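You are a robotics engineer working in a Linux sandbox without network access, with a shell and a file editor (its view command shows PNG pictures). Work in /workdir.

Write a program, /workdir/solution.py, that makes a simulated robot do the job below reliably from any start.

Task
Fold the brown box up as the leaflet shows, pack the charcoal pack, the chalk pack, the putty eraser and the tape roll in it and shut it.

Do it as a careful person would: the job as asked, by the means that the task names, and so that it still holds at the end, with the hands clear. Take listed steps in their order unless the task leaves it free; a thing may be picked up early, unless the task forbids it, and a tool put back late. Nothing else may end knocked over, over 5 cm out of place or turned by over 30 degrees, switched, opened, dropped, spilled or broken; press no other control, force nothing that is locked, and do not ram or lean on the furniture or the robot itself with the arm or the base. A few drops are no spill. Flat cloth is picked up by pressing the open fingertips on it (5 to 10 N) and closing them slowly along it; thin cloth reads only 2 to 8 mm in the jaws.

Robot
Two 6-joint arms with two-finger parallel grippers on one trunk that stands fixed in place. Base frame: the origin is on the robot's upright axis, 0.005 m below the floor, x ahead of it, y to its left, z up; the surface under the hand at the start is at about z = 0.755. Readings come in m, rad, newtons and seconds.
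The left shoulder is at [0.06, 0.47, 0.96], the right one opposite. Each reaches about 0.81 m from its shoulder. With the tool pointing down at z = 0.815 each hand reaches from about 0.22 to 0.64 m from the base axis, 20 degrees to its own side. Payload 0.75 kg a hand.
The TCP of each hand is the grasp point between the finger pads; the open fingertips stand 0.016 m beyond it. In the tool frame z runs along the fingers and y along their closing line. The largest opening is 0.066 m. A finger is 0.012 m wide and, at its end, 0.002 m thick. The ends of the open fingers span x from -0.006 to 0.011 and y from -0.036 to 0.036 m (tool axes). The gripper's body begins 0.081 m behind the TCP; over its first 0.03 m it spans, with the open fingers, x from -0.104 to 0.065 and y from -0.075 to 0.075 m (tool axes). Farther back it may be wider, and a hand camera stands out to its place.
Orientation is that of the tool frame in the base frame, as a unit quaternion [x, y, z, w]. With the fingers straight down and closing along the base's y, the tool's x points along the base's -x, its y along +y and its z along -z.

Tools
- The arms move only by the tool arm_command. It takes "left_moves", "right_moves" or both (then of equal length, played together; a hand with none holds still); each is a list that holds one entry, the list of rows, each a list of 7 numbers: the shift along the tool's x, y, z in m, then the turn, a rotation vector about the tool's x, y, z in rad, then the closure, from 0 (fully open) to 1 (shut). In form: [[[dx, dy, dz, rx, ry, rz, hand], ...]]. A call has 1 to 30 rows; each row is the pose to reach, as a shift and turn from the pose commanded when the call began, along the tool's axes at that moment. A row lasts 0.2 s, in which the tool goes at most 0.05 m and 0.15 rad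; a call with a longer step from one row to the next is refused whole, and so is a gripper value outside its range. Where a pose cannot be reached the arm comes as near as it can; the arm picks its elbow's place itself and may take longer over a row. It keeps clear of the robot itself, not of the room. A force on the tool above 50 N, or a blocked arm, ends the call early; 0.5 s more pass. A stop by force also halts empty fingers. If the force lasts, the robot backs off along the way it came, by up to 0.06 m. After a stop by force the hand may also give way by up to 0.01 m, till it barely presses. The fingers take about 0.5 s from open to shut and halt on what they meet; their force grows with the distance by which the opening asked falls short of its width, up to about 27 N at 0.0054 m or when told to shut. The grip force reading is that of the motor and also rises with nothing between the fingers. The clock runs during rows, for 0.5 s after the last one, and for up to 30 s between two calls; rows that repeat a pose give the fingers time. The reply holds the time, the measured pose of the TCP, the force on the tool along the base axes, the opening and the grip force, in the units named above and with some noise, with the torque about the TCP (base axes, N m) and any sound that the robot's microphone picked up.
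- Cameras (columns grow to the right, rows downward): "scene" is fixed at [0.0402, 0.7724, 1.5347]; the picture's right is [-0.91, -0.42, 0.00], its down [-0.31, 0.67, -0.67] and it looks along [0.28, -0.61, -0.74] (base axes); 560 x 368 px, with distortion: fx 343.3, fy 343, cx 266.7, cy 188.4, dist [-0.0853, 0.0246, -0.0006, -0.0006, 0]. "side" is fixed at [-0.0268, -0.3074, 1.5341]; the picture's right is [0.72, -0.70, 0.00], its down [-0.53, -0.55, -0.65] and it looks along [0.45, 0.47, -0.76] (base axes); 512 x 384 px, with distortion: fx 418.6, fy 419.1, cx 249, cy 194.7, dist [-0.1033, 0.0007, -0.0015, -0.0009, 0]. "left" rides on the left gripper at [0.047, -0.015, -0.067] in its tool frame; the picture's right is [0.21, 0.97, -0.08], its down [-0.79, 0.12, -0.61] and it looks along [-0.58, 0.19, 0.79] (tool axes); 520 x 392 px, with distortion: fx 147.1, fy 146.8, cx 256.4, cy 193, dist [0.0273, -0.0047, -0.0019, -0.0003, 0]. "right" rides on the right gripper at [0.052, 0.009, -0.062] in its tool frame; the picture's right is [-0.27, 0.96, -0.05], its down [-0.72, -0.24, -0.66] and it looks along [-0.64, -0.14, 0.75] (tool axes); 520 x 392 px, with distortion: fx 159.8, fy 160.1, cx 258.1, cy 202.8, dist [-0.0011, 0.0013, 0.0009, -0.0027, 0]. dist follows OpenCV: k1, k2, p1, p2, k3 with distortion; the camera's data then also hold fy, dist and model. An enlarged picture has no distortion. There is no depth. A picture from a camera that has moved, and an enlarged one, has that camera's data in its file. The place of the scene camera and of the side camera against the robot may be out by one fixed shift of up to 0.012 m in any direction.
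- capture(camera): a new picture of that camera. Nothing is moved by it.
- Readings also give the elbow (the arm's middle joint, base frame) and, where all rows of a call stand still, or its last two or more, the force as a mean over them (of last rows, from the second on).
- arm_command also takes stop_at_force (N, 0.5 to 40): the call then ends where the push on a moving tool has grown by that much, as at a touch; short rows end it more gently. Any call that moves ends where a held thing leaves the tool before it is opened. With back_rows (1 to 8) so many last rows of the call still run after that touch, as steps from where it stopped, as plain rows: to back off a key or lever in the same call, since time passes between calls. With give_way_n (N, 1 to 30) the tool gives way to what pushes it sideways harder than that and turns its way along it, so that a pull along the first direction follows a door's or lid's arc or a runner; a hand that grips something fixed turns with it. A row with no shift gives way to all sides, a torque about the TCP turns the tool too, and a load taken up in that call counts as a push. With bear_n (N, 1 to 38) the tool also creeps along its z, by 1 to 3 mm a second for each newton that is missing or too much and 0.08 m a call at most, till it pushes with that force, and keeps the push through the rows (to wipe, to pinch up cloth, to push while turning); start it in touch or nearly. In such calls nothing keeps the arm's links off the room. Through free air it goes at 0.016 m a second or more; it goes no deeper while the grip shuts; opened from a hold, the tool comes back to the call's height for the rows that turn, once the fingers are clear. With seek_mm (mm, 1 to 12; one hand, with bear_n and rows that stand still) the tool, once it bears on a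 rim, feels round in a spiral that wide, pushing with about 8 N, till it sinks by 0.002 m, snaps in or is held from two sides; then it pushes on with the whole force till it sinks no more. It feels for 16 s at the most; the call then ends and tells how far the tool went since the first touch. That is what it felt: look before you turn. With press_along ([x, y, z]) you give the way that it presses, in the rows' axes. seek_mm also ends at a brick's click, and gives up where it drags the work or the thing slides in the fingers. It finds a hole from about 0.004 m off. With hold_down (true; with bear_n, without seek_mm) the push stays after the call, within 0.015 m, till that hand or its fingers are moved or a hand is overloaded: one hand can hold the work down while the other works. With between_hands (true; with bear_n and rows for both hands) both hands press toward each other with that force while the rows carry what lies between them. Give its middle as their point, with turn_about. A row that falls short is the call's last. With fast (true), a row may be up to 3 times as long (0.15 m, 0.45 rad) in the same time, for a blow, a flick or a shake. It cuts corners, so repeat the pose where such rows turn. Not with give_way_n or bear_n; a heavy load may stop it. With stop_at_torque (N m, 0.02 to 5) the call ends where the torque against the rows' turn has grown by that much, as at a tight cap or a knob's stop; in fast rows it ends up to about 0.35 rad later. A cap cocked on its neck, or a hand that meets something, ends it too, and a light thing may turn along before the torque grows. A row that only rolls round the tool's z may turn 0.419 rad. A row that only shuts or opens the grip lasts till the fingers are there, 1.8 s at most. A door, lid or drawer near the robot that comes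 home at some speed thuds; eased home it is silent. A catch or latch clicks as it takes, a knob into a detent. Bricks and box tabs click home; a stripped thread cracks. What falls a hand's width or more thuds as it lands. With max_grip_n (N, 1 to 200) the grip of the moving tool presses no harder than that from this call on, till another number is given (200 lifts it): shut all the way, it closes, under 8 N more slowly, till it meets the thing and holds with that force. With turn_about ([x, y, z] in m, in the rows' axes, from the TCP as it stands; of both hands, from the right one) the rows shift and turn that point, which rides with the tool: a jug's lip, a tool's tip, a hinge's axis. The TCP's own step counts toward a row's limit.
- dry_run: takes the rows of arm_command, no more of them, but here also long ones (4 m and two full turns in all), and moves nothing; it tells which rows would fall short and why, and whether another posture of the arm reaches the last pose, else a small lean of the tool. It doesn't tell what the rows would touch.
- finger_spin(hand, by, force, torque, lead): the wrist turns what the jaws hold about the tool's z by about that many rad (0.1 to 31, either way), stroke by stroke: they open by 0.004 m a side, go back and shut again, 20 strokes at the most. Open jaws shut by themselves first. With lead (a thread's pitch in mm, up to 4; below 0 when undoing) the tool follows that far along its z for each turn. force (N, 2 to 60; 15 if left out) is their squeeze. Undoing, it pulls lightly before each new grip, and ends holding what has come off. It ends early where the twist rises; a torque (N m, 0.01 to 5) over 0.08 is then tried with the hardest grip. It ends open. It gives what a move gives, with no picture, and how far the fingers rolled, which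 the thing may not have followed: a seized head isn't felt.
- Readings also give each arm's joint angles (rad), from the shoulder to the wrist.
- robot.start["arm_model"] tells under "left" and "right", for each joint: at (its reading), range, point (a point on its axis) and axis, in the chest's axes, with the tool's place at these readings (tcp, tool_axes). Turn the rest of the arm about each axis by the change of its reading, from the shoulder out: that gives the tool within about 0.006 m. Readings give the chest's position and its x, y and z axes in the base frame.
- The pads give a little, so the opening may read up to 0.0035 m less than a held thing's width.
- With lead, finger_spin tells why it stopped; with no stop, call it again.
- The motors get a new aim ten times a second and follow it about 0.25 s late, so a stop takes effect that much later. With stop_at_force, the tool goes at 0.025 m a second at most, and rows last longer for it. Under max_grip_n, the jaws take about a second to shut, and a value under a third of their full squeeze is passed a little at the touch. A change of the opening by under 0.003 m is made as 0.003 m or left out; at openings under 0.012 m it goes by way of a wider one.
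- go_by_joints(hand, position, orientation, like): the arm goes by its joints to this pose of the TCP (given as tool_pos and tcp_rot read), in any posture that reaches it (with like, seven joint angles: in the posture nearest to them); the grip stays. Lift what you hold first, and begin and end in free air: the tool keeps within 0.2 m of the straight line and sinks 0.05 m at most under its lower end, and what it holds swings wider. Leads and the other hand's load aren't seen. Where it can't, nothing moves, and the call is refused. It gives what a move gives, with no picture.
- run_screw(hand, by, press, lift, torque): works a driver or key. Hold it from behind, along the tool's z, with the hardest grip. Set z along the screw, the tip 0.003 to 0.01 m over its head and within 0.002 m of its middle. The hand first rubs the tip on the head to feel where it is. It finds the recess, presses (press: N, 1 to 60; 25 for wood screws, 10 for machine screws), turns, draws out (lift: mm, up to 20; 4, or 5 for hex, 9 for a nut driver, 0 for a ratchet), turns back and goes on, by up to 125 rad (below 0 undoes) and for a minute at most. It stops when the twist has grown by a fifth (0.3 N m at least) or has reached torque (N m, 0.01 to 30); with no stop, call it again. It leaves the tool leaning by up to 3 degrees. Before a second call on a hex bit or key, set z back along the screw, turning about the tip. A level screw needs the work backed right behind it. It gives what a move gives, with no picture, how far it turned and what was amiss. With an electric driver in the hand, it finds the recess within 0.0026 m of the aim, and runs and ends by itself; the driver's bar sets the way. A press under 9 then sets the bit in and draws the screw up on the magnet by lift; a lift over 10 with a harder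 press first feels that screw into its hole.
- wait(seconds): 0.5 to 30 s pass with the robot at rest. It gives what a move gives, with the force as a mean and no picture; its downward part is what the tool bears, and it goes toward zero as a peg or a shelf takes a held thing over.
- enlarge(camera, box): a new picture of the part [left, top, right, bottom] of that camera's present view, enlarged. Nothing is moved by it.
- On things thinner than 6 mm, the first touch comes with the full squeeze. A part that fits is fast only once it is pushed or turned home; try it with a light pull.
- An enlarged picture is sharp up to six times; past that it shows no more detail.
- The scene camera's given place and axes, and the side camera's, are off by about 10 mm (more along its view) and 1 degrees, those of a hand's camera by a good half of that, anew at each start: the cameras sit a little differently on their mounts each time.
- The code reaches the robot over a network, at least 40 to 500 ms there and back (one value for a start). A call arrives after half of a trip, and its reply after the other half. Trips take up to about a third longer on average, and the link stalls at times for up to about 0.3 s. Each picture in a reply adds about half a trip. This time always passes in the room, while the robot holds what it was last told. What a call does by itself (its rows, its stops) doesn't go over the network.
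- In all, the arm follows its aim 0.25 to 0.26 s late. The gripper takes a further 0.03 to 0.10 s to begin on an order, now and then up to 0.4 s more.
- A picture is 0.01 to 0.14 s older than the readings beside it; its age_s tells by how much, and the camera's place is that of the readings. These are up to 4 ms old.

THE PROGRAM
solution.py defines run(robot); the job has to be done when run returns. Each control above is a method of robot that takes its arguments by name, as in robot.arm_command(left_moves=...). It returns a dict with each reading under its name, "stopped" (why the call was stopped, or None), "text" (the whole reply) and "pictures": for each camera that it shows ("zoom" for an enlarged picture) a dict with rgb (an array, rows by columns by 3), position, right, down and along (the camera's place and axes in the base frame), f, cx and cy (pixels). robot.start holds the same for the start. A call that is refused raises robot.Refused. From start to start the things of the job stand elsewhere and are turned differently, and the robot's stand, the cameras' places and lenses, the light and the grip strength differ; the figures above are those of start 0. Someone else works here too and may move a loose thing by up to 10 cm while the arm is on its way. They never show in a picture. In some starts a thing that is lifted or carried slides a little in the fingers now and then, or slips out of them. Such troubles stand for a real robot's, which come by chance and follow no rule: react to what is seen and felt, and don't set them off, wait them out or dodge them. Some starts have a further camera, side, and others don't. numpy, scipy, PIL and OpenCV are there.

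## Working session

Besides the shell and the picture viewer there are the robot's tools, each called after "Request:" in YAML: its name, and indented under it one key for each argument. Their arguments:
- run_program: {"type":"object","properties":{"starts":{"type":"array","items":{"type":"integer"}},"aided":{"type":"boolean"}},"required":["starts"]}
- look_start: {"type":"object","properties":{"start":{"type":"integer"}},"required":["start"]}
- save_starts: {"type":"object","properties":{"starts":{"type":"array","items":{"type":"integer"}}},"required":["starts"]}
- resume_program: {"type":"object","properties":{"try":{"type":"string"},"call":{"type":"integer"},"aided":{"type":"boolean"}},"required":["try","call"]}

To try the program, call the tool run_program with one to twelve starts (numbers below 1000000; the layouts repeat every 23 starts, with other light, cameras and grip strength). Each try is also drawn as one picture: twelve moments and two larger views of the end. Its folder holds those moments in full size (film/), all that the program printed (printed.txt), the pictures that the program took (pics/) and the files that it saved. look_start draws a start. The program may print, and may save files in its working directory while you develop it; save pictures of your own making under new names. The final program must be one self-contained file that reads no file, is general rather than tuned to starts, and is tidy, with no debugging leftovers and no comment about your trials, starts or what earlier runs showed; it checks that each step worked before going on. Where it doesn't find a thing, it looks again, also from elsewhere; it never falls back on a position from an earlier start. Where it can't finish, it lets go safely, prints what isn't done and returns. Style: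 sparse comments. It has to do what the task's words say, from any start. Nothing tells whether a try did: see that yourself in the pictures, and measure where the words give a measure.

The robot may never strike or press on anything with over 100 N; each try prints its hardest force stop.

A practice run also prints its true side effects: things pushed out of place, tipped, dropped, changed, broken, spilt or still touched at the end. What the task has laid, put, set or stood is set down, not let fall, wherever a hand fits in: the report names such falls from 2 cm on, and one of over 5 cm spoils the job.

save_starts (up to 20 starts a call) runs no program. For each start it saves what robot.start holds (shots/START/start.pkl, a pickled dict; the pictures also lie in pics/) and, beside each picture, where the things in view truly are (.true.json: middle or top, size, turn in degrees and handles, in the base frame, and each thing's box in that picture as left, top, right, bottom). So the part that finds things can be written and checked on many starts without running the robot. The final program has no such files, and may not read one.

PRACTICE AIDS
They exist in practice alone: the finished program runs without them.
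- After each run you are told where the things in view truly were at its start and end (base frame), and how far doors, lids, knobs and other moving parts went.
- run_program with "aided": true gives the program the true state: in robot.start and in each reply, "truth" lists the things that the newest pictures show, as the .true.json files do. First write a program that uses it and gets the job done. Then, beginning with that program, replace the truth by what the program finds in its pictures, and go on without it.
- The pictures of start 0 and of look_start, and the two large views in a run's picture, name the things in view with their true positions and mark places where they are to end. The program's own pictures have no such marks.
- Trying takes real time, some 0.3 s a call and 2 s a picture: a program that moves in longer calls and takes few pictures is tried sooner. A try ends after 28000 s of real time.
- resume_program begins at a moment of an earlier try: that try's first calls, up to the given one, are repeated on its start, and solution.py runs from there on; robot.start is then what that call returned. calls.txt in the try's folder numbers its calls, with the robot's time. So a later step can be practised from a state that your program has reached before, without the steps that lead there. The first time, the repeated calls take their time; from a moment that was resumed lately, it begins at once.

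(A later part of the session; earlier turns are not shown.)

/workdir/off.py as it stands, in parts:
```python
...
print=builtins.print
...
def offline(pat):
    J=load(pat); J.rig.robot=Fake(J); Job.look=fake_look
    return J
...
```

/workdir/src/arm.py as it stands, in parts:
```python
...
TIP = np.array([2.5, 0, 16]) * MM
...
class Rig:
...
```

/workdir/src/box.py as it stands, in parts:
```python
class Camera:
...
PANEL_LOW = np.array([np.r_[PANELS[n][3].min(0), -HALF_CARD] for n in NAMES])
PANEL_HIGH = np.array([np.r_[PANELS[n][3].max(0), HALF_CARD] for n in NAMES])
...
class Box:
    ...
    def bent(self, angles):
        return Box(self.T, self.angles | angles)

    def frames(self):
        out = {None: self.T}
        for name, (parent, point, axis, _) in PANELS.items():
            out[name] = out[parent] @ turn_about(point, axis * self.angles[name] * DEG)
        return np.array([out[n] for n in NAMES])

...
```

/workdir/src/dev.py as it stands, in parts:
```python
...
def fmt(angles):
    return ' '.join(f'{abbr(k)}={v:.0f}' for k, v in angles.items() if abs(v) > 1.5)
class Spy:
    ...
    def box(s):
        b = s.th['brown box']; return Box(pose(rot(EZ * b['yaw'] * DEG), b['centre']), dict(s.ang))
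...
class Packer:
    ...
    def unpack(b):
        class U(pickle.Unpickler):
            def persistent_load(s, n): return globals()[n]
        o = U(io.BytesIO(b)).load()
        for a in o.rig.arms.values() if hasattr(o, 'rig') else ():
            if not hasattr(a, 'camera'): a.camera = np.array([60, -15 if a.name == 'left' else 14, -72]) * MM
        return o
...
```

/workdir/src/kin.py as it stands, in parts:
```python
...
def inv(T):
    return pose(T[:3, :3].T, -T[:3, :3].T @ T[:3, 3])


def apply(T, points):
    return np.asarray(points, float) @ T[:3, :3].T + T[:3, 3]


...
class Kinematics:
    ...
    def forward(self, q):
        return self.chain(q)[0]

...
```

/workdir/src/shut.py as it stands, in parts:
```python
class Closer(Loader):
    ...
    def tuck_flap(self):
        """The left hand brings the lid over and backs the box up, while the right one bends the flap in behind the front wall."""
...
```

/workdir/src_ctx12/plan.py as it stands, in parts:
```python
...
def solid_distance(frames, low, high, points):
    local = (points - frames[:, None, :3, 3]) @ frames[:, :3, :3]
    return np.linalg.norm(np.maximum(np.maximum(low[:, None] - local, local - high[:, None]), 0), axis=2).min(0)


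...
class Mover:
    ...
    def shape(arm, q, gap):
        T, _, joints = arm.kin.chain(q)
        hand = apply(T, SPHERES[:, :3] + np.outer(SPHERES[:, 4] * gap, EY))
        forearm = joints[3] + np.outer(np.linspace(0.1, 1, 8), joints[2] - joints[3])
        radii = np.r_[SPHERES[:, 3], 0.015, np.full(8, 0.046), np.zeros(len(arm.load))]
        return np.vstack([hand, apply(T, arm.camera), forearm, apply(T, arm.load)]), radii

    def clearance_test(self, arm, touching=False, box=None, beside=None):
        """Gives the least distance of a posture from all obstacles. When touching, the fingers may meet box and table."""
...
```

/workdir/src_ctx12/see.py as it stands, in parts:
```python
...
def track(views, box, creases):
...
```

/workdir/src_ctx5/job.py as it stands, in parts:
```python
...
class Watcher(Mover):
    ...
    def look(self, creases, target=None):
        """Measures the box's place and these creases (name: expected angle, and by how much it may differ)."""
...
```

Request:
resume_program:
  try: "087_start119"
  call: 697
  aided: true

```text
start 119: the program ran to its end; ended at 2070 s after 137 calls; force stops 0; side effects: none; picture: runs/088_start119/film.png
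truly, at the start (base frame, m): brown box middle [0.434, 0.131, 0.757], turned -9.0 degrees; charcoal pack middle [0.55, -0.155, 0.773], turned -117.0 degrees; brown box inside top [0.434, 0.133, 0.758], turned -9.0 degrees; chalk pack middle [0.491, -0.142, 0.773], turned 78.0 degrees; putty eraser middle [0.386, -0.139, 0.772], turned -176.0 degrees; tape roll middle [0.318, -0.17, 0.773], turned -174.0 degrees; brown box left front ear middle [0.303, 0.028, 0.757], turned to -0.0 degrees (shut 90.0, open 0.0); brown box left side middle [0.321, 0.148, 0.757], turned to 0.0 degrees (shut 90.0, open 0.0); brown box front wall middle [0.416, 0.013, 0.757], turned to -0.0 degrees (shut 90.0, open 0.0); brown box wall top middle [0.412, -0.012, 0.757], turned to -0.0 degrees (shut 90.0, open 0.0); brown box inner wall middle [0.408, -0.037, 0.757], turned to 0.0 degrees (shut 90.0, open 0.0); brown box left back ear middle [0.339, 0.266, 0.757], turned to 0.0 degrees (shut 90.0, open 0.0); brown box right front ear middle [0.529, -0.006, 0.757], turned to -0.0 degrees (shut 90.0, open 0.0); brown box right side middle [0.547, 0.114, 0.757], turned to 0.0 degrees (shut 90.0, open 0.0); brown box back wall middle [0.452, 0.249, 0.757], turned to -0.0 degrees (shut 90.0, open 0.0); narrow green board middle [0.435, -0.157, 0.759], turned -91.0 degrees
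truly, at the end (base frame, m): brown box middle [0.388, 0.02, 0.757], turned 2.0 degrees; charcoal pack middle [0.365, 0.071, 0.768], turned -163.0 degrees; brown box inside top [0.388, 0.021, 0.758], turned 2.0 degrees; chalk pack middle [0.415, 0.032, 0.768], turned 17.0 degrees; putty eraser middle [0.43, -0.026, 0.767], turned -72.0 degrees; tape roll middle [0.347, -0.029, 0.768], turned -52.0 degrees; brown box left lid wing middle [0.294, 0.251, 0.787], turned to 96.8 degrees (shut 90.0, open 0.0); brown box lid flap middle [0.374, 0.353, 0.791], turned to 54.6 degrees (shut 90.0, open 0.0); brown box lid middle [0.379, 0.252, 0.769], turned to -3.2 degrees (shut 90.0, open 0.0); red drape middle [0.413, -0.403, 0.774], its own corners [[0.381, -0.388, 0.756], [0.335, -0.456, 0.773], [0.487, -0.462, 0.756], [0.436, -0.315, 0.756]], 28% lying open; brown box left back ear middle [0.318, 0.112, 0.78], turned to 86.1 degrees (shut 90.0, open 0.0); brown box right lid wing middle [0.463, 0.257, 0.787], turned to 97.1 degrees (shut 90.0, open 0.0); brown box wall top middle [0.392, -0.074, 0.802], turned to 92.4 degrees (shut 90.0, open 0.0); brown box left front ear middle [0.329, -0.076, 0.78], turned to 89.6 degrees (shut 90.0, open 0.0); brown box back wall middle [0.383, 0.139, 0.76], turned to 7.3 degrees (shut 90.0, open 0.0); narrow green board middle [0.435, -0.157, 0.759], turned -91.0 degrees
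truly, parts that move: brown box left front ear turns from 90 (shut) to 0 (open) degrees: -0 at the start, -4 to 145 on the way, 89.6 at the end; brown box left side turns from 90 (shut) to 0 (open) degrees: 0 at the start, 0 to 137.3 on the way, 89.6 at the end; brown box front wall turns from 90 (shut) to 0 (open) degrees: -0 at the start, -1.4 to 90.7 on the way, 89.4 at the end; brown box wall top turns from 90 (shut) to 0 (open) degrees: -0 at the start, -0 to 94.1 on the way, 92.4 at the end; brown box inner wall turns from 90 (shut) to 0 (open) degrees: 0 at the start, 0 to 135.1 on the way, 86.7 at the end; brown box left back ear turns from 90 (shut) to 0 (open) degrees: 0 at the start, -4.2 to 145.8 on the way, 86.1 at the end; brown box right front ear turns from 90 (shut) to 0 (open) degrees: -0 at the start, -5.1 to 145.3 on the way, 89.6 at the end; brown box right side turns from 90 (shut) to 0 (open) degrees: 0 at the start, 0 to 138 on the way, 89.7 at the end
```

```bash
cd /workdir && head -42 runs/088_start119/log.txt | cut -c1-200; cat src/plan.py
```

```text
#703 LOOK [392,29] 1 d[-1,1] a0.87 top=92(-9) inner=87(+8) back=29(-2) lid=45(-45) flap=60(-4)
#711 tuck_flap:17 l e[0,0,0] g12 [-0.0,10.0,118.7] F[-12,13,0] o0.0 box [388,31,757] 1 t0 front=89 top=92 inner=87 s-=90 fe-=90 be-=86 s+=90 fe+=90 be+=85
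#712 tuck_flap:18 r e[0,0,0] g21 [-0.0,-125.5,88.5] F[10,7,-9] o0.0 box [387,30,757] 1 t0 
#713 tuck_flap:19 l e[-1,0,0] g12 [1.1,-10.0,85.0] F[-12,13,1] o0.0 box [387,30,757] 1 t0 
#716 tuck_flap:25 r e[-1,-1,-1] g0 [-19.5,-80.7,119.1] F[-9,-11,1] o30.9 box [387,30,757] 1 t0 back=18
#717 tuck_flap:26 r e[0,-1,0] g0 [-20.4,-80.6,117.4] F[3,3,3] o30.9 box [387,30,757] 1 t0 
#718 tuck_flap:27 r e[1,0,1] g0 [-20.8,-80.4,98.6] F[4,2,6] o30.9 box [387,30,757] 1 t0 
#721 tuck_flap:32 l e[0,-1,1] g13 [-20.2,120.0,35.0] F[4,-2,5] o0.0 box [387,30,757] 1 t0 lid=-3 w-=97
#722 tuck_flap:33 l e[1,1,0] g12 [-20.6,117.5,35.6] F[-3,3,-4] o0.0 box [387,30,757] 1 t0 
#723 tuck_flap:33 l e[0,0,-2] g12 [-20.0,118.0,37.6] F[0,-2,-8] o0.0 box [387,30,757] 1 t0 
#724 tuck_flap:33 l e[-2,-1,0] g12 [-18.2,119.2,36.3] F[3,-2,5] o0.0 box [387,30,757] 1 t0 
#725 tuck_flap:34 l e[-1,0,1] g12 [-19.5,99.5,34.9] F[-9,8,4] o0.0 box [387,30,757] 1 t0 
#739 tuck_flap:38 r e[-9,9,1] g0 [-10.7,-76.8,56.6] F[-2,-2,4] o36.7 box [387,30,757] 1 t0 
#740 tuck_flap:39 l e[-5,-15,9] g12 [-15.3,-8.4,76.2] F[-11,12,2] o0.0 box [387,30,757] 1 t0 
#741 tuck_flap:40 l e[-5,-14,8] g12 [-14.8,-9.2,55.9] F[4,-2,5] o0.0 box [387,30,757] 1 t0 
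#742 tuck_flap:41 r e[-11,8,1] g0 [-9.5,-105.3,77.1] F[11,11,-6] o37.0 box [387,30,757] 1 t0 
#743 tuck_flap:42 l e[-3,-17,13] g12 [-17.3,-5.9,34.7] F[3,-2,5] o0.0 box [387,30,757] 1 t0 
#759 LOOK [391,27] 1 d[-1,1] a0.85 top=92(-9) inner=87(+8) back=18(-0) lid=45(-48) flap=60(-7)
#768 tuck_flap:17 l e[0,-1,1] g21 [-0.5,11.2,118.0] F[-12,13,0] o0.0 box [387,30,757] 1 t0 
#769 tuck_flap:18 r e[1,0,2] g0 [-1.0,-125.1,87.0] F[11,8,-10] o0.4 box [386,30,757] 0 t0 
#770 tuck_flap:19 l e[0,0,1] g21 [-0.1,-10.0,83.8] F[-13,14,1] o0.0 box [386,30,757] 0 t0 
#772 tuck_flap:25 r e[-1,-1,-2] g0 [-19.0,-81.5,121.1] F[-6,-7,4] o30.4 box [386,30,757] 0 t0 back=7
#773 tuck_flap:26 r e[2,-1,2] g0 [-21.5,-81.3,116.8] F[3,3,5] o30.4 box [386,30,757] 0 t0 
#774 tuck_flap:26 r e[-1,2,0] g0 [-19.4,-83.6,118.4] F[-2,0,-9] o30.4 box [386,30,757] 0 t0 
#775 tuck_flap:26 r e[0,0,-1] g0 [-20.3,-82.0,119.5] F[-7,-8,1] o30.4 box [386,30,757] 0 t0 
#776 tuck_flap:27 r e[0,0,-1] g0 [-20.0,-80.8,101.4] F[4,2,5] o30.4 box [386,30,757] 0 t0 
#779 tuck_flap:32 l e[0,-1,1] g22 [-20.5,119.6,35.1] F[2,-1,5] o0.0 box [386,30,757] 0 t0 
#780 tuck_flap:33 l e[-1,1,0] g21 [-19.2,117.7,36.3] F[-4,3,1] o0.0 box [386,30,757] 0 t0 
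#781 tuck_flap:33 l e[0,0,-1] g21 [-20.0,118.3,36.9] F[10,-7,-10] o0.0 box [386,30,757] 0 t0 
#782 tuck_flap:33 l e[1,-1,1] g21 [-21.2,119.8,34.8] F[2,-1,4] o0.0 box [386,30,757] 0 t0 
#783 tuck_flap:34 l e[1,-1,2] g21 [-21.3,99.8,33.9] F[-9,8,5] o0.0 box [386,30,757] 0 t0 
#797 tuck_flap:38 r e[-5,10,3] g0 [-14.6,-77.3,55.1] F[-7,-5,4] o39.1 box [388,23,757] 2 t0 
#798 tuck_flap:39 l e[-5,-15,9] g22 [-14.9,-8.9,76.3] F[-11,11,2] o0.0 box [388,23,757] 2 t0 
#799 tuck_flap:40 l e[-5,-14,9] g22 [-14.8,-9.5,55.4] F[4,-3,5] o0.0 box [388,23,757] 2 t0 
#800 tuck_flap:41 r e[-8,10,3] g0 [-12.1,-107.4,75.0] F[10,11,-6] o39.3 box [388,20,757] 2 t0 
#801 tuck_flap:42 l e[-3,-17,13] g21 [-17.5,-6.7,34.5] F[3,-1,5] o0.0 box [388,20,757] 2 t0 
#827 LOOK [392,18] 2 d[-1,0] a0.63 top=92(-9) inner=87(+8) back=7(+80) lid=-3(+93) flap=55(+6)
CHECKPOINT 21 call 827
#828 open_upward:2 l e[0,0,0] g0 [0.5,10.1,138.0] F[-1,1,-8] o65.7 box [388,20,757] 2 t0 
#829 open_upward:3 l e[0,0,0] g0 [0.5,10.0,139.4] F[2,-2,-6] o65.7 box [388,20,757] 2 t0 
#830 free_hand:11 l e[1,0,0] g0 [-0.2,10.0,198.7] F[-17,27,-9] o65.7 box [388,20,757] 2 t0 
#END top=92 s-=90 inner=87 front=89 fe-=90 be-=86 s+=90 fe+=90 be+=85 back=7 w-=97 lid=-3 w+=97 flap=55


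def hand_spheres():
    """x, y, z, radius in the tool frame, and how far each moves along y with the finger gap."""
    spheres = []
    for depth, r in ((1, 1), (8, 2.5), (17, 4), (28, 6), (42, 8), (58, 11), (76, 15)):
        for x in (r - np.clip(2.3 + 0.384 * depth, 6, 28), np.clip(7.3 + 0.23 * depth, 11, 23) - r):
            spheres += [(x, f * (0.123 * depth + r), 16 - depth, r, f * 500) for f in (-1, 1)]
    spheres += [(x, y, -96, 16, 0) for x in (-16, 16) for y in (-60, -36, -12, 12, 36, 60)]
    spheres += [(-52, 0, -108, 20, 0), (-90, 0, -112, 31, 0)] + [(0, 0, z, 38, 0) for z in (-135, -168, -200)]
    return np.array(spheres) * MM


SPHERES = hand_spheres()
FINGER_ENDS, FINGERS = 12, 28
TRUNK_FRONT, TRUNK_TOP = 0.19, 0.86


def solid_distance(frames, low, high, points):
    local = (points - frames[:, None, :3, 3]) @ frames[:, :3, :3]
    return np.linalg.norm(np.maximum(np.maximum(low[:, None] - local, local - high[:, None]), 0), axis=2).min(0)


def trunk_distance(points):
    return np.hypot(np.maximum(points[:, 0] - TRUNK_FRONT, 0), np.maximum(points[:, 2] - TRUNK_TOP, 0))


def raised(T, height):
    return pose(None, EZ * height * MM) @ T


def backed(T, distance):
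    return T @ pose(None, -EZ * distance * MM)


class Mover:
    """Moves the arms clear of the table, the trunk, the box, the things and each other."""

    def __init__(self, robot):
        self.rig = Rig(robot)
        self.left, self.right = self.rig.left, self.rig.right
        self.box = self.board = None
        self.things = {}
        self.far_limit = 0.63
        self.chance = np.random.default_rng(0)

    def other(self, arm):
        return self.right if arm is self.left else self.left

    @property
    def table(self):
        return self.box.T[2, 3] - HALF_CARD

    @staticmethod
    def shape(arm, q, gap):
        T, _, joints = arm.kin.chain(q)
        hand = apply(T, SPHERES[:, :3] + np.outer(SPHERES[:, 4] * gap, EY))
        forearm = joints[3] + np.outer(np.linspace(0.1, 1, 8), joints[2] - joints[3])
        radii = np.r_[SPHERES[:, 3], 0.015, np.full(8, 0.046), np.zeros(len(arm.load))]
        return np.vstack([hand, apply(T, arm.camera), forearm, apply(T, arm.load)]), radii

    def clearance_test(self, arm, touching=False, box=None, beside=None):
        """Gives the least distance of a posture from all obstacles. When touching, the fingers may meet box and table."""
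        other = self.other(arm)
        there, radii = map(np.concatenate, zip(*[self.shape(other, q, FULL_GAP) for q in beside or [other.aim]]))
        frames = (box or self.box).frames()
        solids = [*self.things.values(), self.board or Thing(pose(), np.zeros(3))]
        things, sizes = np.array([t.T for t in solids]), np.array([t.size for t in solids]) / 2
        ends, fingers = (FINGER_ENDS, FINGERS) if touching else (0, 0)

        def clearance(q, gap):
            P, r = self.shape(arm, q, gap)
            height = P[:, 2] - self.table
            return min((height - r)[ends:].min() + 0.01 * touching,
                       (trunk_distance(P) - r).min(),
                       (self.far_limit + 0.25 * height - P[:, 0] - r).min(),
                       (np.linalg.norm(P[:, None] - there, axis=2) - r[:, None] - radii).min() - 0.012,
                       (solid_distance(frames, PANEL_LOW, PANEL_HIGH, P[fingers:]) - r[fingers:]).min(),
                       (solid_distance(things, -sizes, sizes, P[ends:]) - r[ends:] - 0.01 * (r[ends:] > 0.0155)).min())
        return clearance

    def can_push(self, arm, T, push):
        """A push takes a command well beyond the pose, and that too has to stay clear of the trunk."""
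        if arm.kin.margin(T) <= 0:
            return False
        P, r = self.shape(arm, arm.solve(T) + arm.torque(arm.solve(T), push) / arm.STIFFNESS, 0)
        return (trunk_distance(P) - r).min() > -0.005

    def ease(self, arm, poses, gap, clearance):
        """1 if the arm gets through these poses with room to spare, below 0 if it does not."""
        score, last = 1.0, None
        for T in poses:
            margin = arm.kin.margin(T)
            if margin < 0.08:
                return -1.0
            q = arm.kin.inverse(T)
            if last is not None and np.abs(q - last).max() > 1.6:
                return -1.0
            score, last = min(score, (margin - 0.08) / 0.25, clearance(q, gap) / 0.012), q
        return score

    def ranked(self, arm, options, poses_of, gap=FULL_GAP, box=None, beside=None, touching=True):
        """options: (cost, option). Yields those whose poses the arm gets through, cheap and easy ones first."""
        clearance = self.clearance_test(arm, touching, box, beside)
        found = []
        for cost, option in sorted(options, key=lambda o: o[0]):
            while found and found[-1][0] >= 1 - cost:
                yield found.pop()[1]
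            score = self.ease(arm, poses_of(option), gap, clearance)
            if score > 0:
                found = sorted(found + [(score - cost, option)], key=lambda o: o[0])
        yield from (option for _, option in reversed(found))

    def choose(self, arm, *args, **keys):
        for option in self.ranked(arm, *args, **keys):
            return option
        raise OutOfReach(f'no posture of the {arm.name} arm suits this step')

    def choose_both(self, arm, options, poses_of, other_options, other_poses_of, meanwhile=slice(None), box=None):
        """An option for each arm such that the other one keeps clear of this one's poses."""
        for option in self.ranked(arm, options, poses_of, 25 * MM, box):
            beside = [arm.solve(T) for T in poses_of(option)[meanwhile]]
            for second in self.ranked(self.other(arm), other_options, other_poses_of, 0, box, beside):
                return option, second
        raise OutOfReach('the hands are in each other\'s way')

    def home(self, arm):
        return hand_pose(arm.kin.shoulder + [0.2, 0.17 * arm.kin.sense, 0.13], EY)

    def travel(self, arm, T, gap=None):
        gap = arm.gap if gap is None else gap
        clearance, wide = self.clearance_test(arm), max(gap, arm.gap)
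        q0, q1 = arm.aim, arm.solve(T)
        needed = min(0.02, clearance(q0, wide) - 0.002, clearance(q1, wide) - 0.002)

        def free(a, b):
            n = 2 + int(np.linalg.norm((b - a) * [1, 1, 1, 0.5, 0.5, 0.3]) / 0.03)
            return all(clearance(a + (b - a) * i / n, wide) >= needed for i in range(n, 0, -1))

        def detours(X):
            poses = [raised(X, max(0, self.table + level - X[2, 3]) / MM) for level in (0.08, 0.13, 0.2, 0.3)] + [backed(X, 60), self.home(arm)]
            poses += [shifted(raised(X, 60), self.chance.normal(0, 1, 6) * np.repeat([0.05, 0.25], 3) * (1 + i / 60)) for i in range(90)]
            return (arm.kin.inverse(X) for X in poses if arm.kin.margin(X) > 0.03)

        if free(q0, q1):
            return self.rig.swing(arm, [q1], gap)
        outward, inward = [q0], [q1]
        for a, b in zip(detours(arm.goal), detours(T)):
            pairs = []
            if free(q0, a):
                pairs, outward = [(a, q) for q in inward[:12]], outward + [a]
            if free(q1, b):
                pairs, inward = pairs + [(q, b) for q in outward[:12]], inward + [b]
            for pair in pairs:
                if free(*pair):
                    return self.rig.swing(arm, [*pair, q1], gap)
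        raise OutOfReach(f'the {arm.name} arm finds no free way')

    def park(self, arm):
        if not np.allclose(arm.goal, self.home(arm), atol=1e-3):
            self.travel(arm, self.home(arm), FULL_GAP)
        self.rig.refresh(arm)

    def approach(self, arm, T, gap, distance=55, short=8):
        self.travel(arm, raised(T, distance), gap)
        self.rig.move(arm, [raised(T, short)])
        self.rig.settle(arm, axes=(1, 1, 0.5))
        self.rig.move(arm, [T], step=3 * MM)

    def touch(self, arm, T):
        """Feels down for the surface near this pose; gives the arm's readings for the lowest point of the fingertips."""
        self.approach(arm, raised(T, 8), 0, 45, 6)
        free = arm.error()[2]
        for height in np.arange(5.5, -15, -2.5):
            self.rig.move(arm, [raised(T, height)])
            if free - arm.error()[2] > 3.5 * MM:
                break
        corners = apply(arm.read, np.array([(x, y, 16) for x in (-6, 11) for y in (-2, 2)]) * MM)
        found = arm, arm.q, corners[apply(arm.correction(arm.q), corners)[:, 2].argmin()]
        self.rise(arm, 50)
        return found

    def rise(self, arm, height=60):
        self.rig.move(arm, [raised(arm.goal, height)])

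    @staticmethod
    def toward_shoulder(arm, point):
        return unit((arm.kin.shoulder - point) * [1, 1, 0])

    def leaning(self, arm, tip, turn=0.0, least=0.0, way=None):
        """Fingertips at tip, the wrist leaning toward the shoulder as little as the reach allows; turn rolls the hand."""
        way = self.toward_shoulder(arm, tip) if way is None else way
        for lean in np.arange(least, 76, 1.5):
            R = hand_pose(tip, np.cross(way, EZ), way * lean * DEG)[:3, :3] @ rot(EZ * turn * DEG)
            T = pose(R, tip - R @ TIP)
            if np.linalg.norm(T[:3, 3] - R[:, 2] * arm.kin.HAND - arm.kin.shoulder) < 0.586:
                break
        return T
```

```bash
cd /workdir && cat r2.py; python3 r2.py 088_start119 703 714 | cut -c1-260; ls runs/088_start119/film; head -22 runs/088_start119/calls.txt; grep -n "^70[0-9] \|^71[0-5] " runs/088_start119/calls.txt
```

```text
# r2.py run first last [ck]
from off import *
d=glob.glob(f'runs/{sys.argv[1]}')[0]; a,b=int(sys.argv[2]),int(sys.argv[3])
J=load(d+f'/ck_{sys.argv[4] if len(sys.argv)>4 else "end"}.txt'); B=inv(J.box.T); last={}
for n,cmd,r in pickle.load(open(d+'/rec.pkl','rb')):
    if not a-1<=n<=b: continue
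    o=[]
    for arm in J.rig.arms.values():
        arm.take(r); c=cmd[arm.name]
        if n>=a and (arm.name not in last or np.abs(last[arm.name]-arm.read).max()>3e-4 or np.abs(last[arm.name+'c']-c).max()>1e-6 or abs(last[arm.name+'o']-arm.opening)>1e-3):
            o.append(f"{arm.name[0]} {(apply(B@arm.tool,TIP)*1000).round(1).tolist()} lag{(B[:3,:3]@(c-arm.read)[:3,3]*1000).round().astype(int).tolist()} F{(B[:3,:3]@arm.force).round().astype(int).tolist()} o{arm.opening*1000:.1f} g{r[arm.name+'_grip_force']:.0f}".replace(', ',','))
        last[arm.name]=arm.read; last[arm.name+'c']=c; last[arm.name+'o']=arm.opening
    if n>=a: print(n,' '.join(o))
704 l [-124.4,285.9,332.8] lag[-2,3,5] F[9,-8,7] o65.9 g0 r [-141.0,-313.9,332.4] lag[-4,-3,6] F[8,6,5] o65.7 g0
705 r [-2.4,-64.1,97.6] lag[2,0,4] F[3,2,3] o0.0 g21
706 r [-1.3,-62.9,54.2] lag[4,3,7] F[-10,-6,6] o0.0 g22
707 r [-1.7,-62.8,46.5] lag[5,3,7] F[-10,-6,7] o0.0 g21
708 r [-1.1,-63.6,44.3] lag[-1,-8,-12] F[8,7,12] o0.0 g21
709 l [8.0,329.2,90.4] lag[1,1,0] F[4,0,5] o0.0 g12 r [-0.9,-63.6,44.3] lag[-1,-8,-12] F[7,6,12] o0.0 g21
710 l [3.3,126.1,191.2] lag[3,-3,6] F[-12,8,-1] o0.0 g12
711 l [0.4,21.2,118.7] lag[3,-4,7] F[-11,13,0] o0.0 g12
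712 r [-3.2,-114.2,88.5] lag[2,1,19] F[10,7,-9] o0.0 g21
713 l [1.1,1.2,85.0] lag[2,-5,7] F[-12,14,1] o0.0 g12
714 r [-27.3,-84.0,122.8] lag[4,5,24] F[0,-2,-7] o30.9 g0
00_0s.png
01_59s.png
02_117s.png
03_187s.png
04_309s.png
05_490s.png
06_691s.png
07_914s.png
08_1126s.png
09_1399s.png
10_1728s.png
11_2070s.png
1 0.8 s go_by_joints
2 1.8 s go_by_joints
3 3.7 s arm_command
4 6.0 s arm_command
5 6.2 s capture
6 6.4 s enlarge
7 6.7 s enlarge
8 12.6 s arm_command
9 12.8 s capture
10 18.6 s arm_command
11 18.8 s capture
12 23.2 s arm_command
13 23.4 s capture
14 29.0 s arm_command
15 29.1 s capture
16 32.5 s arm_command
17 32.7 s capture
18 39.5 s arm_command
19 39.7 s capture
20 45.7 s arm_command
21 45.9 s capture
22 50.7 s arm_command
700:700 1700.2 s arm_command
701:701 1700.4 s capture
702:702 1700.7 s enlarge
703:703 1701.0 s enlarge
704:704 1711.4 s arm_command
705:705 1716.4 s arm_command
706:706 1718.3 s arm_command
707:707 1719.6 s arm_command
708:708 1720.7 s arm_command
709:709 1727.6 s arm_command
710:710 1734.3 s arm_command
711:711 1738.2 s arm_command
712:712 1742.2 s arm_command
713:713 1744.5 s arm_command
714:714 1751.3 s arm_command
715:715 1754.0 s arm_command
```

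View /workdir/runs/088_start119/film.png

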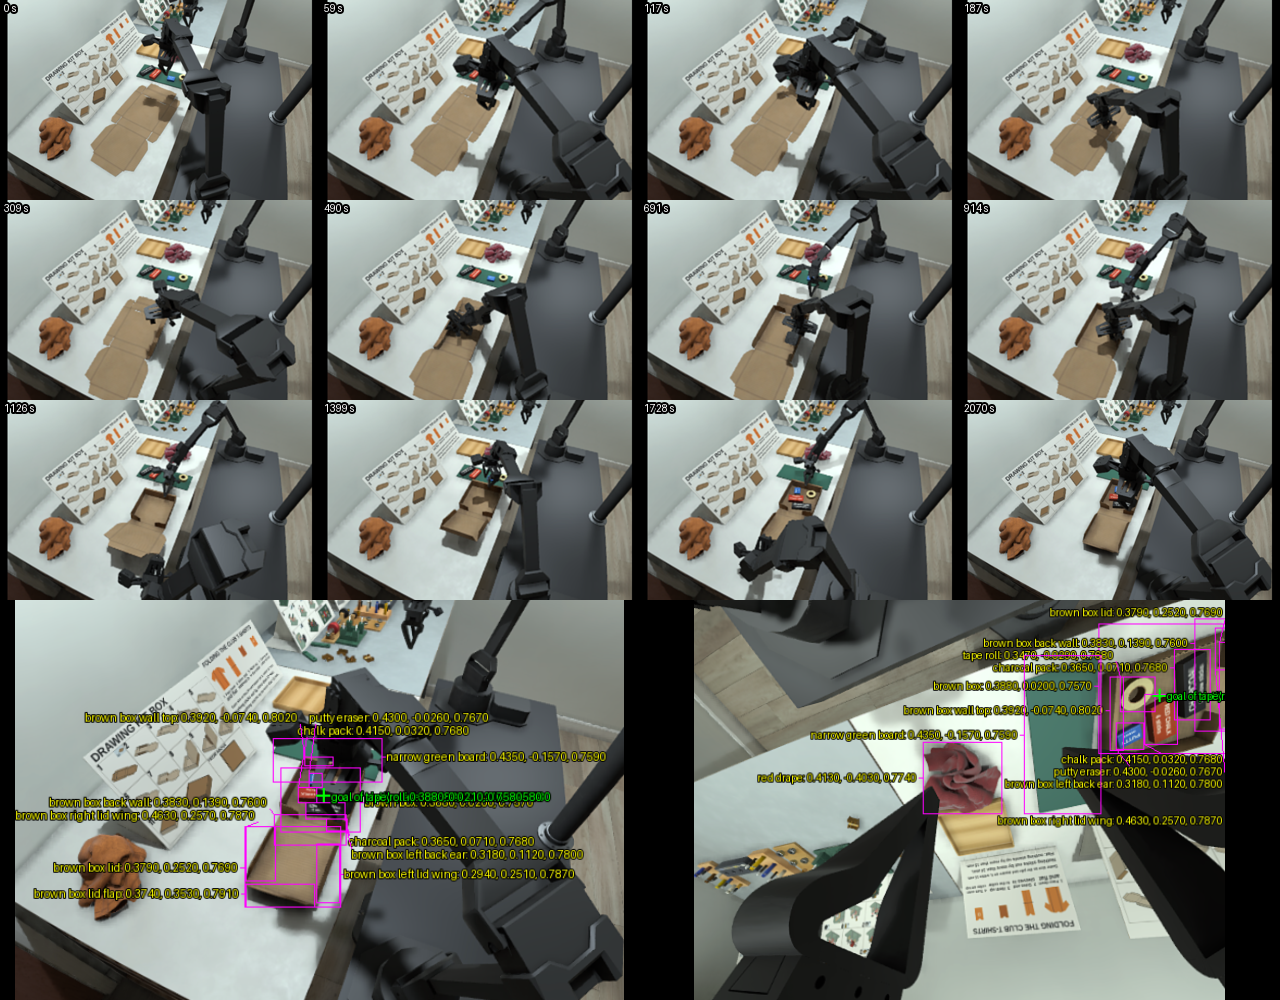

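```bash
cd /workdir && cat > t19.py <<'E'
from off import *
import copy
J=offline('runs/087_start119/ck_20.txt')
d=Packer.unpack(open('runs/087_start119/look0703.pkl','rb').read())
def revive(vs):
    for v in vs:
        c=Camera(dict(rgb=v.rgb,position=[0,0,0],right=[1,0,0],down=[0,1,0],along=[0,0,1],f=1,cx=0,cy=0)); v.log=c.log
revive(d['views'])
g=J.box.bent({k:np.mean(a) for k,(a,_) in d['creases'].items()})
J.look({},['base'])
J.box=track(d['views'],g,d['creases']); print(fmt(J.box.angles))
sw=Rig.swing
def swing(s,arm,postures,gap=None):
    c=J.clearance_test(arm); q0=arm.aim; fr=J.box.frames()
    print(arm.name,'swing gap',arm.gap,gap)
    for q1 in postures:
        for i in range(0,11):
            q=q0+(q1-q0)*i/10; P,r=J.shape(arm,q,0); dd=solid_distance(fr,PANEL_LOW,PANEL_HIGH,P)-r
            T=inv(J.box.T)@arm.kin.forward(q)
            if arm.name=='left' and gap==0: print('  ',i,(apply(T,TIP)*1000).round(),T[:3,2].round(2),T[:3,0].round(2),'c',round(c(q,0)*1000),'box',round(dd.min()*1000),dd.argmin(),q.round(2))
        q0=q1
    sw(s,arm,postures,gap)
    if arm.name=='left' and gap==0: raise SystemExit
Rig.swing=swing
J.tuck_flap()
E
python3 t19.py; grep -n "def steady" -A22 src/job.py
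```

```text
front=89 top=84 inner=95 back=27 flap=56 s-=89 fe-=89 be-=87 w-=96 s+=89 fe+=89 be+=87 w+=98
left swing gap 0.0659 0.0659
right swing gap 0.0659 0
left swing gap 0.0659 0
   0 [-130.  272.  332.] [-0.  0. -1.] [-1.    0.01  0.  ] c 198 box 198 1 [ 0.7  -0.3   1.73  0.    1.71  0.7 ]
   1 [-130.  272.  332.] [-0.  0. -1.] [-1.    0.01  0.  ] c 198 box 198 1 [ 0.7  -0.3   1.73  0.    1.71  0.7 ]
   2 [-130.  272.  332.] [-0.  0. -1.] [-1.    0.01  0.  ] c 198 box 198 1 [ 0.7  -0.3   1.73  0.    1.71  0.7 ]
   3 [-130.  272.  332.] [-0.  0. -1.] [-1.    0.01  0.  ] c 198 box 198 1 [ 0.7  -0.3   1.73  0.    1.71  0.7 ]
   4 [-130.  272.  332.] [-0.  0. -1.] [-1.    0.01  0.  ] c 198 box 198 1 [ 0.7  -0.3   1.73  0.    1.71  0.7 ]
   5 [-130.  272.  332.] [-0.  0. -1.] [-1.    0.01  0.  ] c 198 box 198 1 [ 0.7  -0.3   1.73  0.    1.71  0.7 ]
   6 [-130.  272.  332.] [-0.  0. -1.] [-1.    0.01  0.  ] c 198 box 198 1 [ 0.7  -0.3   1.73  0.    1.71  0.7 ]
   7 [-130.  272.  332.] [-0.  0. -1.] [-1.    0.01  0.  ] c 198 box 198 1 [ 0.7  -0.3   1.73  0.    1.71  0.7 ]
   8 [-130.  272.  332.] [-0.  0. -1.] [-1.    0.01  0.  ] c 198 box 198 1 [ 0.7  -0.3   1.73  0.    1.71  0.7 ]
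   9 [-130.  272.  332.] [-0.  0. -1.] [-1.    0.01  0.  ] c 198 box 198 1 [ 0.7  -0.3   1.73  0.    1.71  0.7 ]
   10 [-130.  272.  332.] [-0.  0. -1.] [-1.    0.01  0.  ] c 198 box 198 1 [ 0.7  -0.3   1.73  0.    1.71  0.7 ]
   0 [-130.  272.  332.] [-0.  0. -1.] [-1.    0.01  0.  ] c 198 box 198 1 [ 0.7  -0.3   1.73  0.    1.71  0.7 ]
   1 [-122.  266.  304.] [-0.12 -0.05 -0.99] [-0.99  0.09  0.11] c 169 box 169 1 [ 0.61 -0.24  1.78  0.11  1.67  0.54]
   2 [-114.  262.  278.] [-0.22 -0.13 -0.97] [-0.97  0.16  0.2 ] c 143 box 143 1 [ 0.52 -0.17  1.82  0.22  1.62  0.38]
   3 [-105.  260.  254.] [-0.3  -0.22 -0.93] [-0.94  0.22  0.25] c 119 box 119 1 [ 0.43 -0.11  1.86  0.33  1.58  0.22]
   4 [-94. 259. 232.] [-0.36 -0.33 -0.87] [-0.92  0.26  0.28] c 97 box 97 1 [ 0.34 -0.04  1.9   0.44  1.54  0.06]
   5 [-82. 261. 212.] [-0.38 -0.44 -0.81] [-0.92  0.29  0.27] c 78 box 78 1 [ 0.25  0.02  1.94  0.56  1.5  -0.1 ]
   6 [-67. 265. 193.] [-0.37 -0.56 -0.74] [-0.93  0.29  0.24] c 60 box 60 9 [ 0.16  0.08  1.98  0.67  1.45 -0.26]
   7 [-51. 272. 175.] [-0.32 -0.67 -0.67] [-0.95  0.26  0.19] c 39 box 39 9 [ 0.07  0.15  2.03  0.78  1.41 -0.42]
   8 [-34. 283. 158.] [-0.24 -0.76 -0.6 ] [-0.97  0.2   0.13] c 17 box 17 9 [-0.02  0.21  2.07  0.89  1.37 -0.59]
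   9 [-17. 298. 140.] [-0.13 -0.83 -0.54] [-0.99  0.11  0.06] c -1 box -1 3 [-0.11  0.28  2.11  1.    1.32 -0.75]
   10 [ -0. 318. 121.] [-0.   -0.87 -0.48] [-1.  0.  0.] c 16 box 16 2 [-0.2   0.34  2.15  1.11  1.28 -0.91]
   0 [ -0. 318. 121.] [-0.   -0.87 -0.48] [-1.  0.  0.] c 16 box 16 2 [-0.2   0.34  2.15  1.11  1.28 -0.91]
   1 [  0. 318. 118.] [ 0.   -0.88 -0.48] [-1. -0. -0.] c 16 box 16 2 [-0.2   0.35  2.15  1.11  1.28 -0.91]
   2 [  0. 318. 115.] [ 0.   -0.88 -0.48] [-1. -0. -0.] c 17 box 17 2 [-0.2   0.36  2.15  1.12  1.27 -0.92]
   3 [  0. 318. 112.] [ 0.   -0.88 -0.48] [-1. -0. -0.] c 17 box 17 2 [-0.2   0.37  2.15  1.12  1.27 -0.93]
   4 [  0. 318. 109.] [ 0.   -0.88 -0.48] [-1. -0. -0.] c 17 box 17 2 [-0.2   0.38  2.15  1.12  1.27 -0.94]
   5 [  0. 318. 106.] [ 0.   -0.88 -0.48] [-1. -0. -0.] c 18 box 18 2 [-0.2   0.39  2.15  1.12  1.26 -0.95]
   6 [  0. 318. 103.] [ 0.   -0.88 -0.48] [-1. -0. -0.] c 18 box 18 2 [-0.2   0.4   2.15  1.13  1.26 -0.96]
   7 [  0. 318. 100.] [ 0.   -0.88 -0.48] [-1. -0. -0.] c 18 box 18 2 [-0.2   0.41  2.15  1.13  1.25 -0.97]
   8 [  0. 318.  97.] [ 0.   -0.88 -0.48] [-1. -0. -0.] c 19 box 19 2 [-0.2   0.41  2.15  1.13  1.25 -0.98]
   9 [  0. 318.  93.] [ 0.   -0.88 -0.48] [-1. -0. -0.] c 20 box 20 2 [-0.2   0.42  2.15  1.14  1.25 -0.98]
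   10 [  0. 318.  90.] [ 0.   -0.87 -0.48] [-1.  0. -0.] c 22 box 22 2 [-0.2   0.43  2.15  1.14  1.24 -0.99]
116:    def steady(self, holds, options, poses_of, box=None):
117-        """Picks one of the options for the left hand, and has the right one hold the box down out of its way."""
118-        self.park(self.left)
119-        self.park(self.right)
120-        option, T = self.choose_both(self.left, options, poses_of, holds, lambda T: [T, raised(T, 50)], box=box)
121-        self.press_on(self.right, [(0, T)])
122-        return option
123-
124-    def press_on(self, arm, holds, force=10):
125-        T = self.choose(arm, holds, lambda T: [T], 0, Box(self.box.T))
126-        self.approach(arm, T, 0)
127-        self.rig.move(arm, [T], push=-force * EZ, rest=1)
128-
129-    def withdraw(self, arm):
130-        self.rise(arm, 50)
131-        self.park(arm)
132-
133-    def turn_ear(self, name):
134-        arm, rig, side = self.left, self.rig, name[1]
135-        end = side * (1 if name[0] == 'back ear' else -1)
136-        first, most = self.box.angles[name], min(86 / self.keeps, 155)
137-
138-        def held(angle, flip, tilt, lift=0):
```

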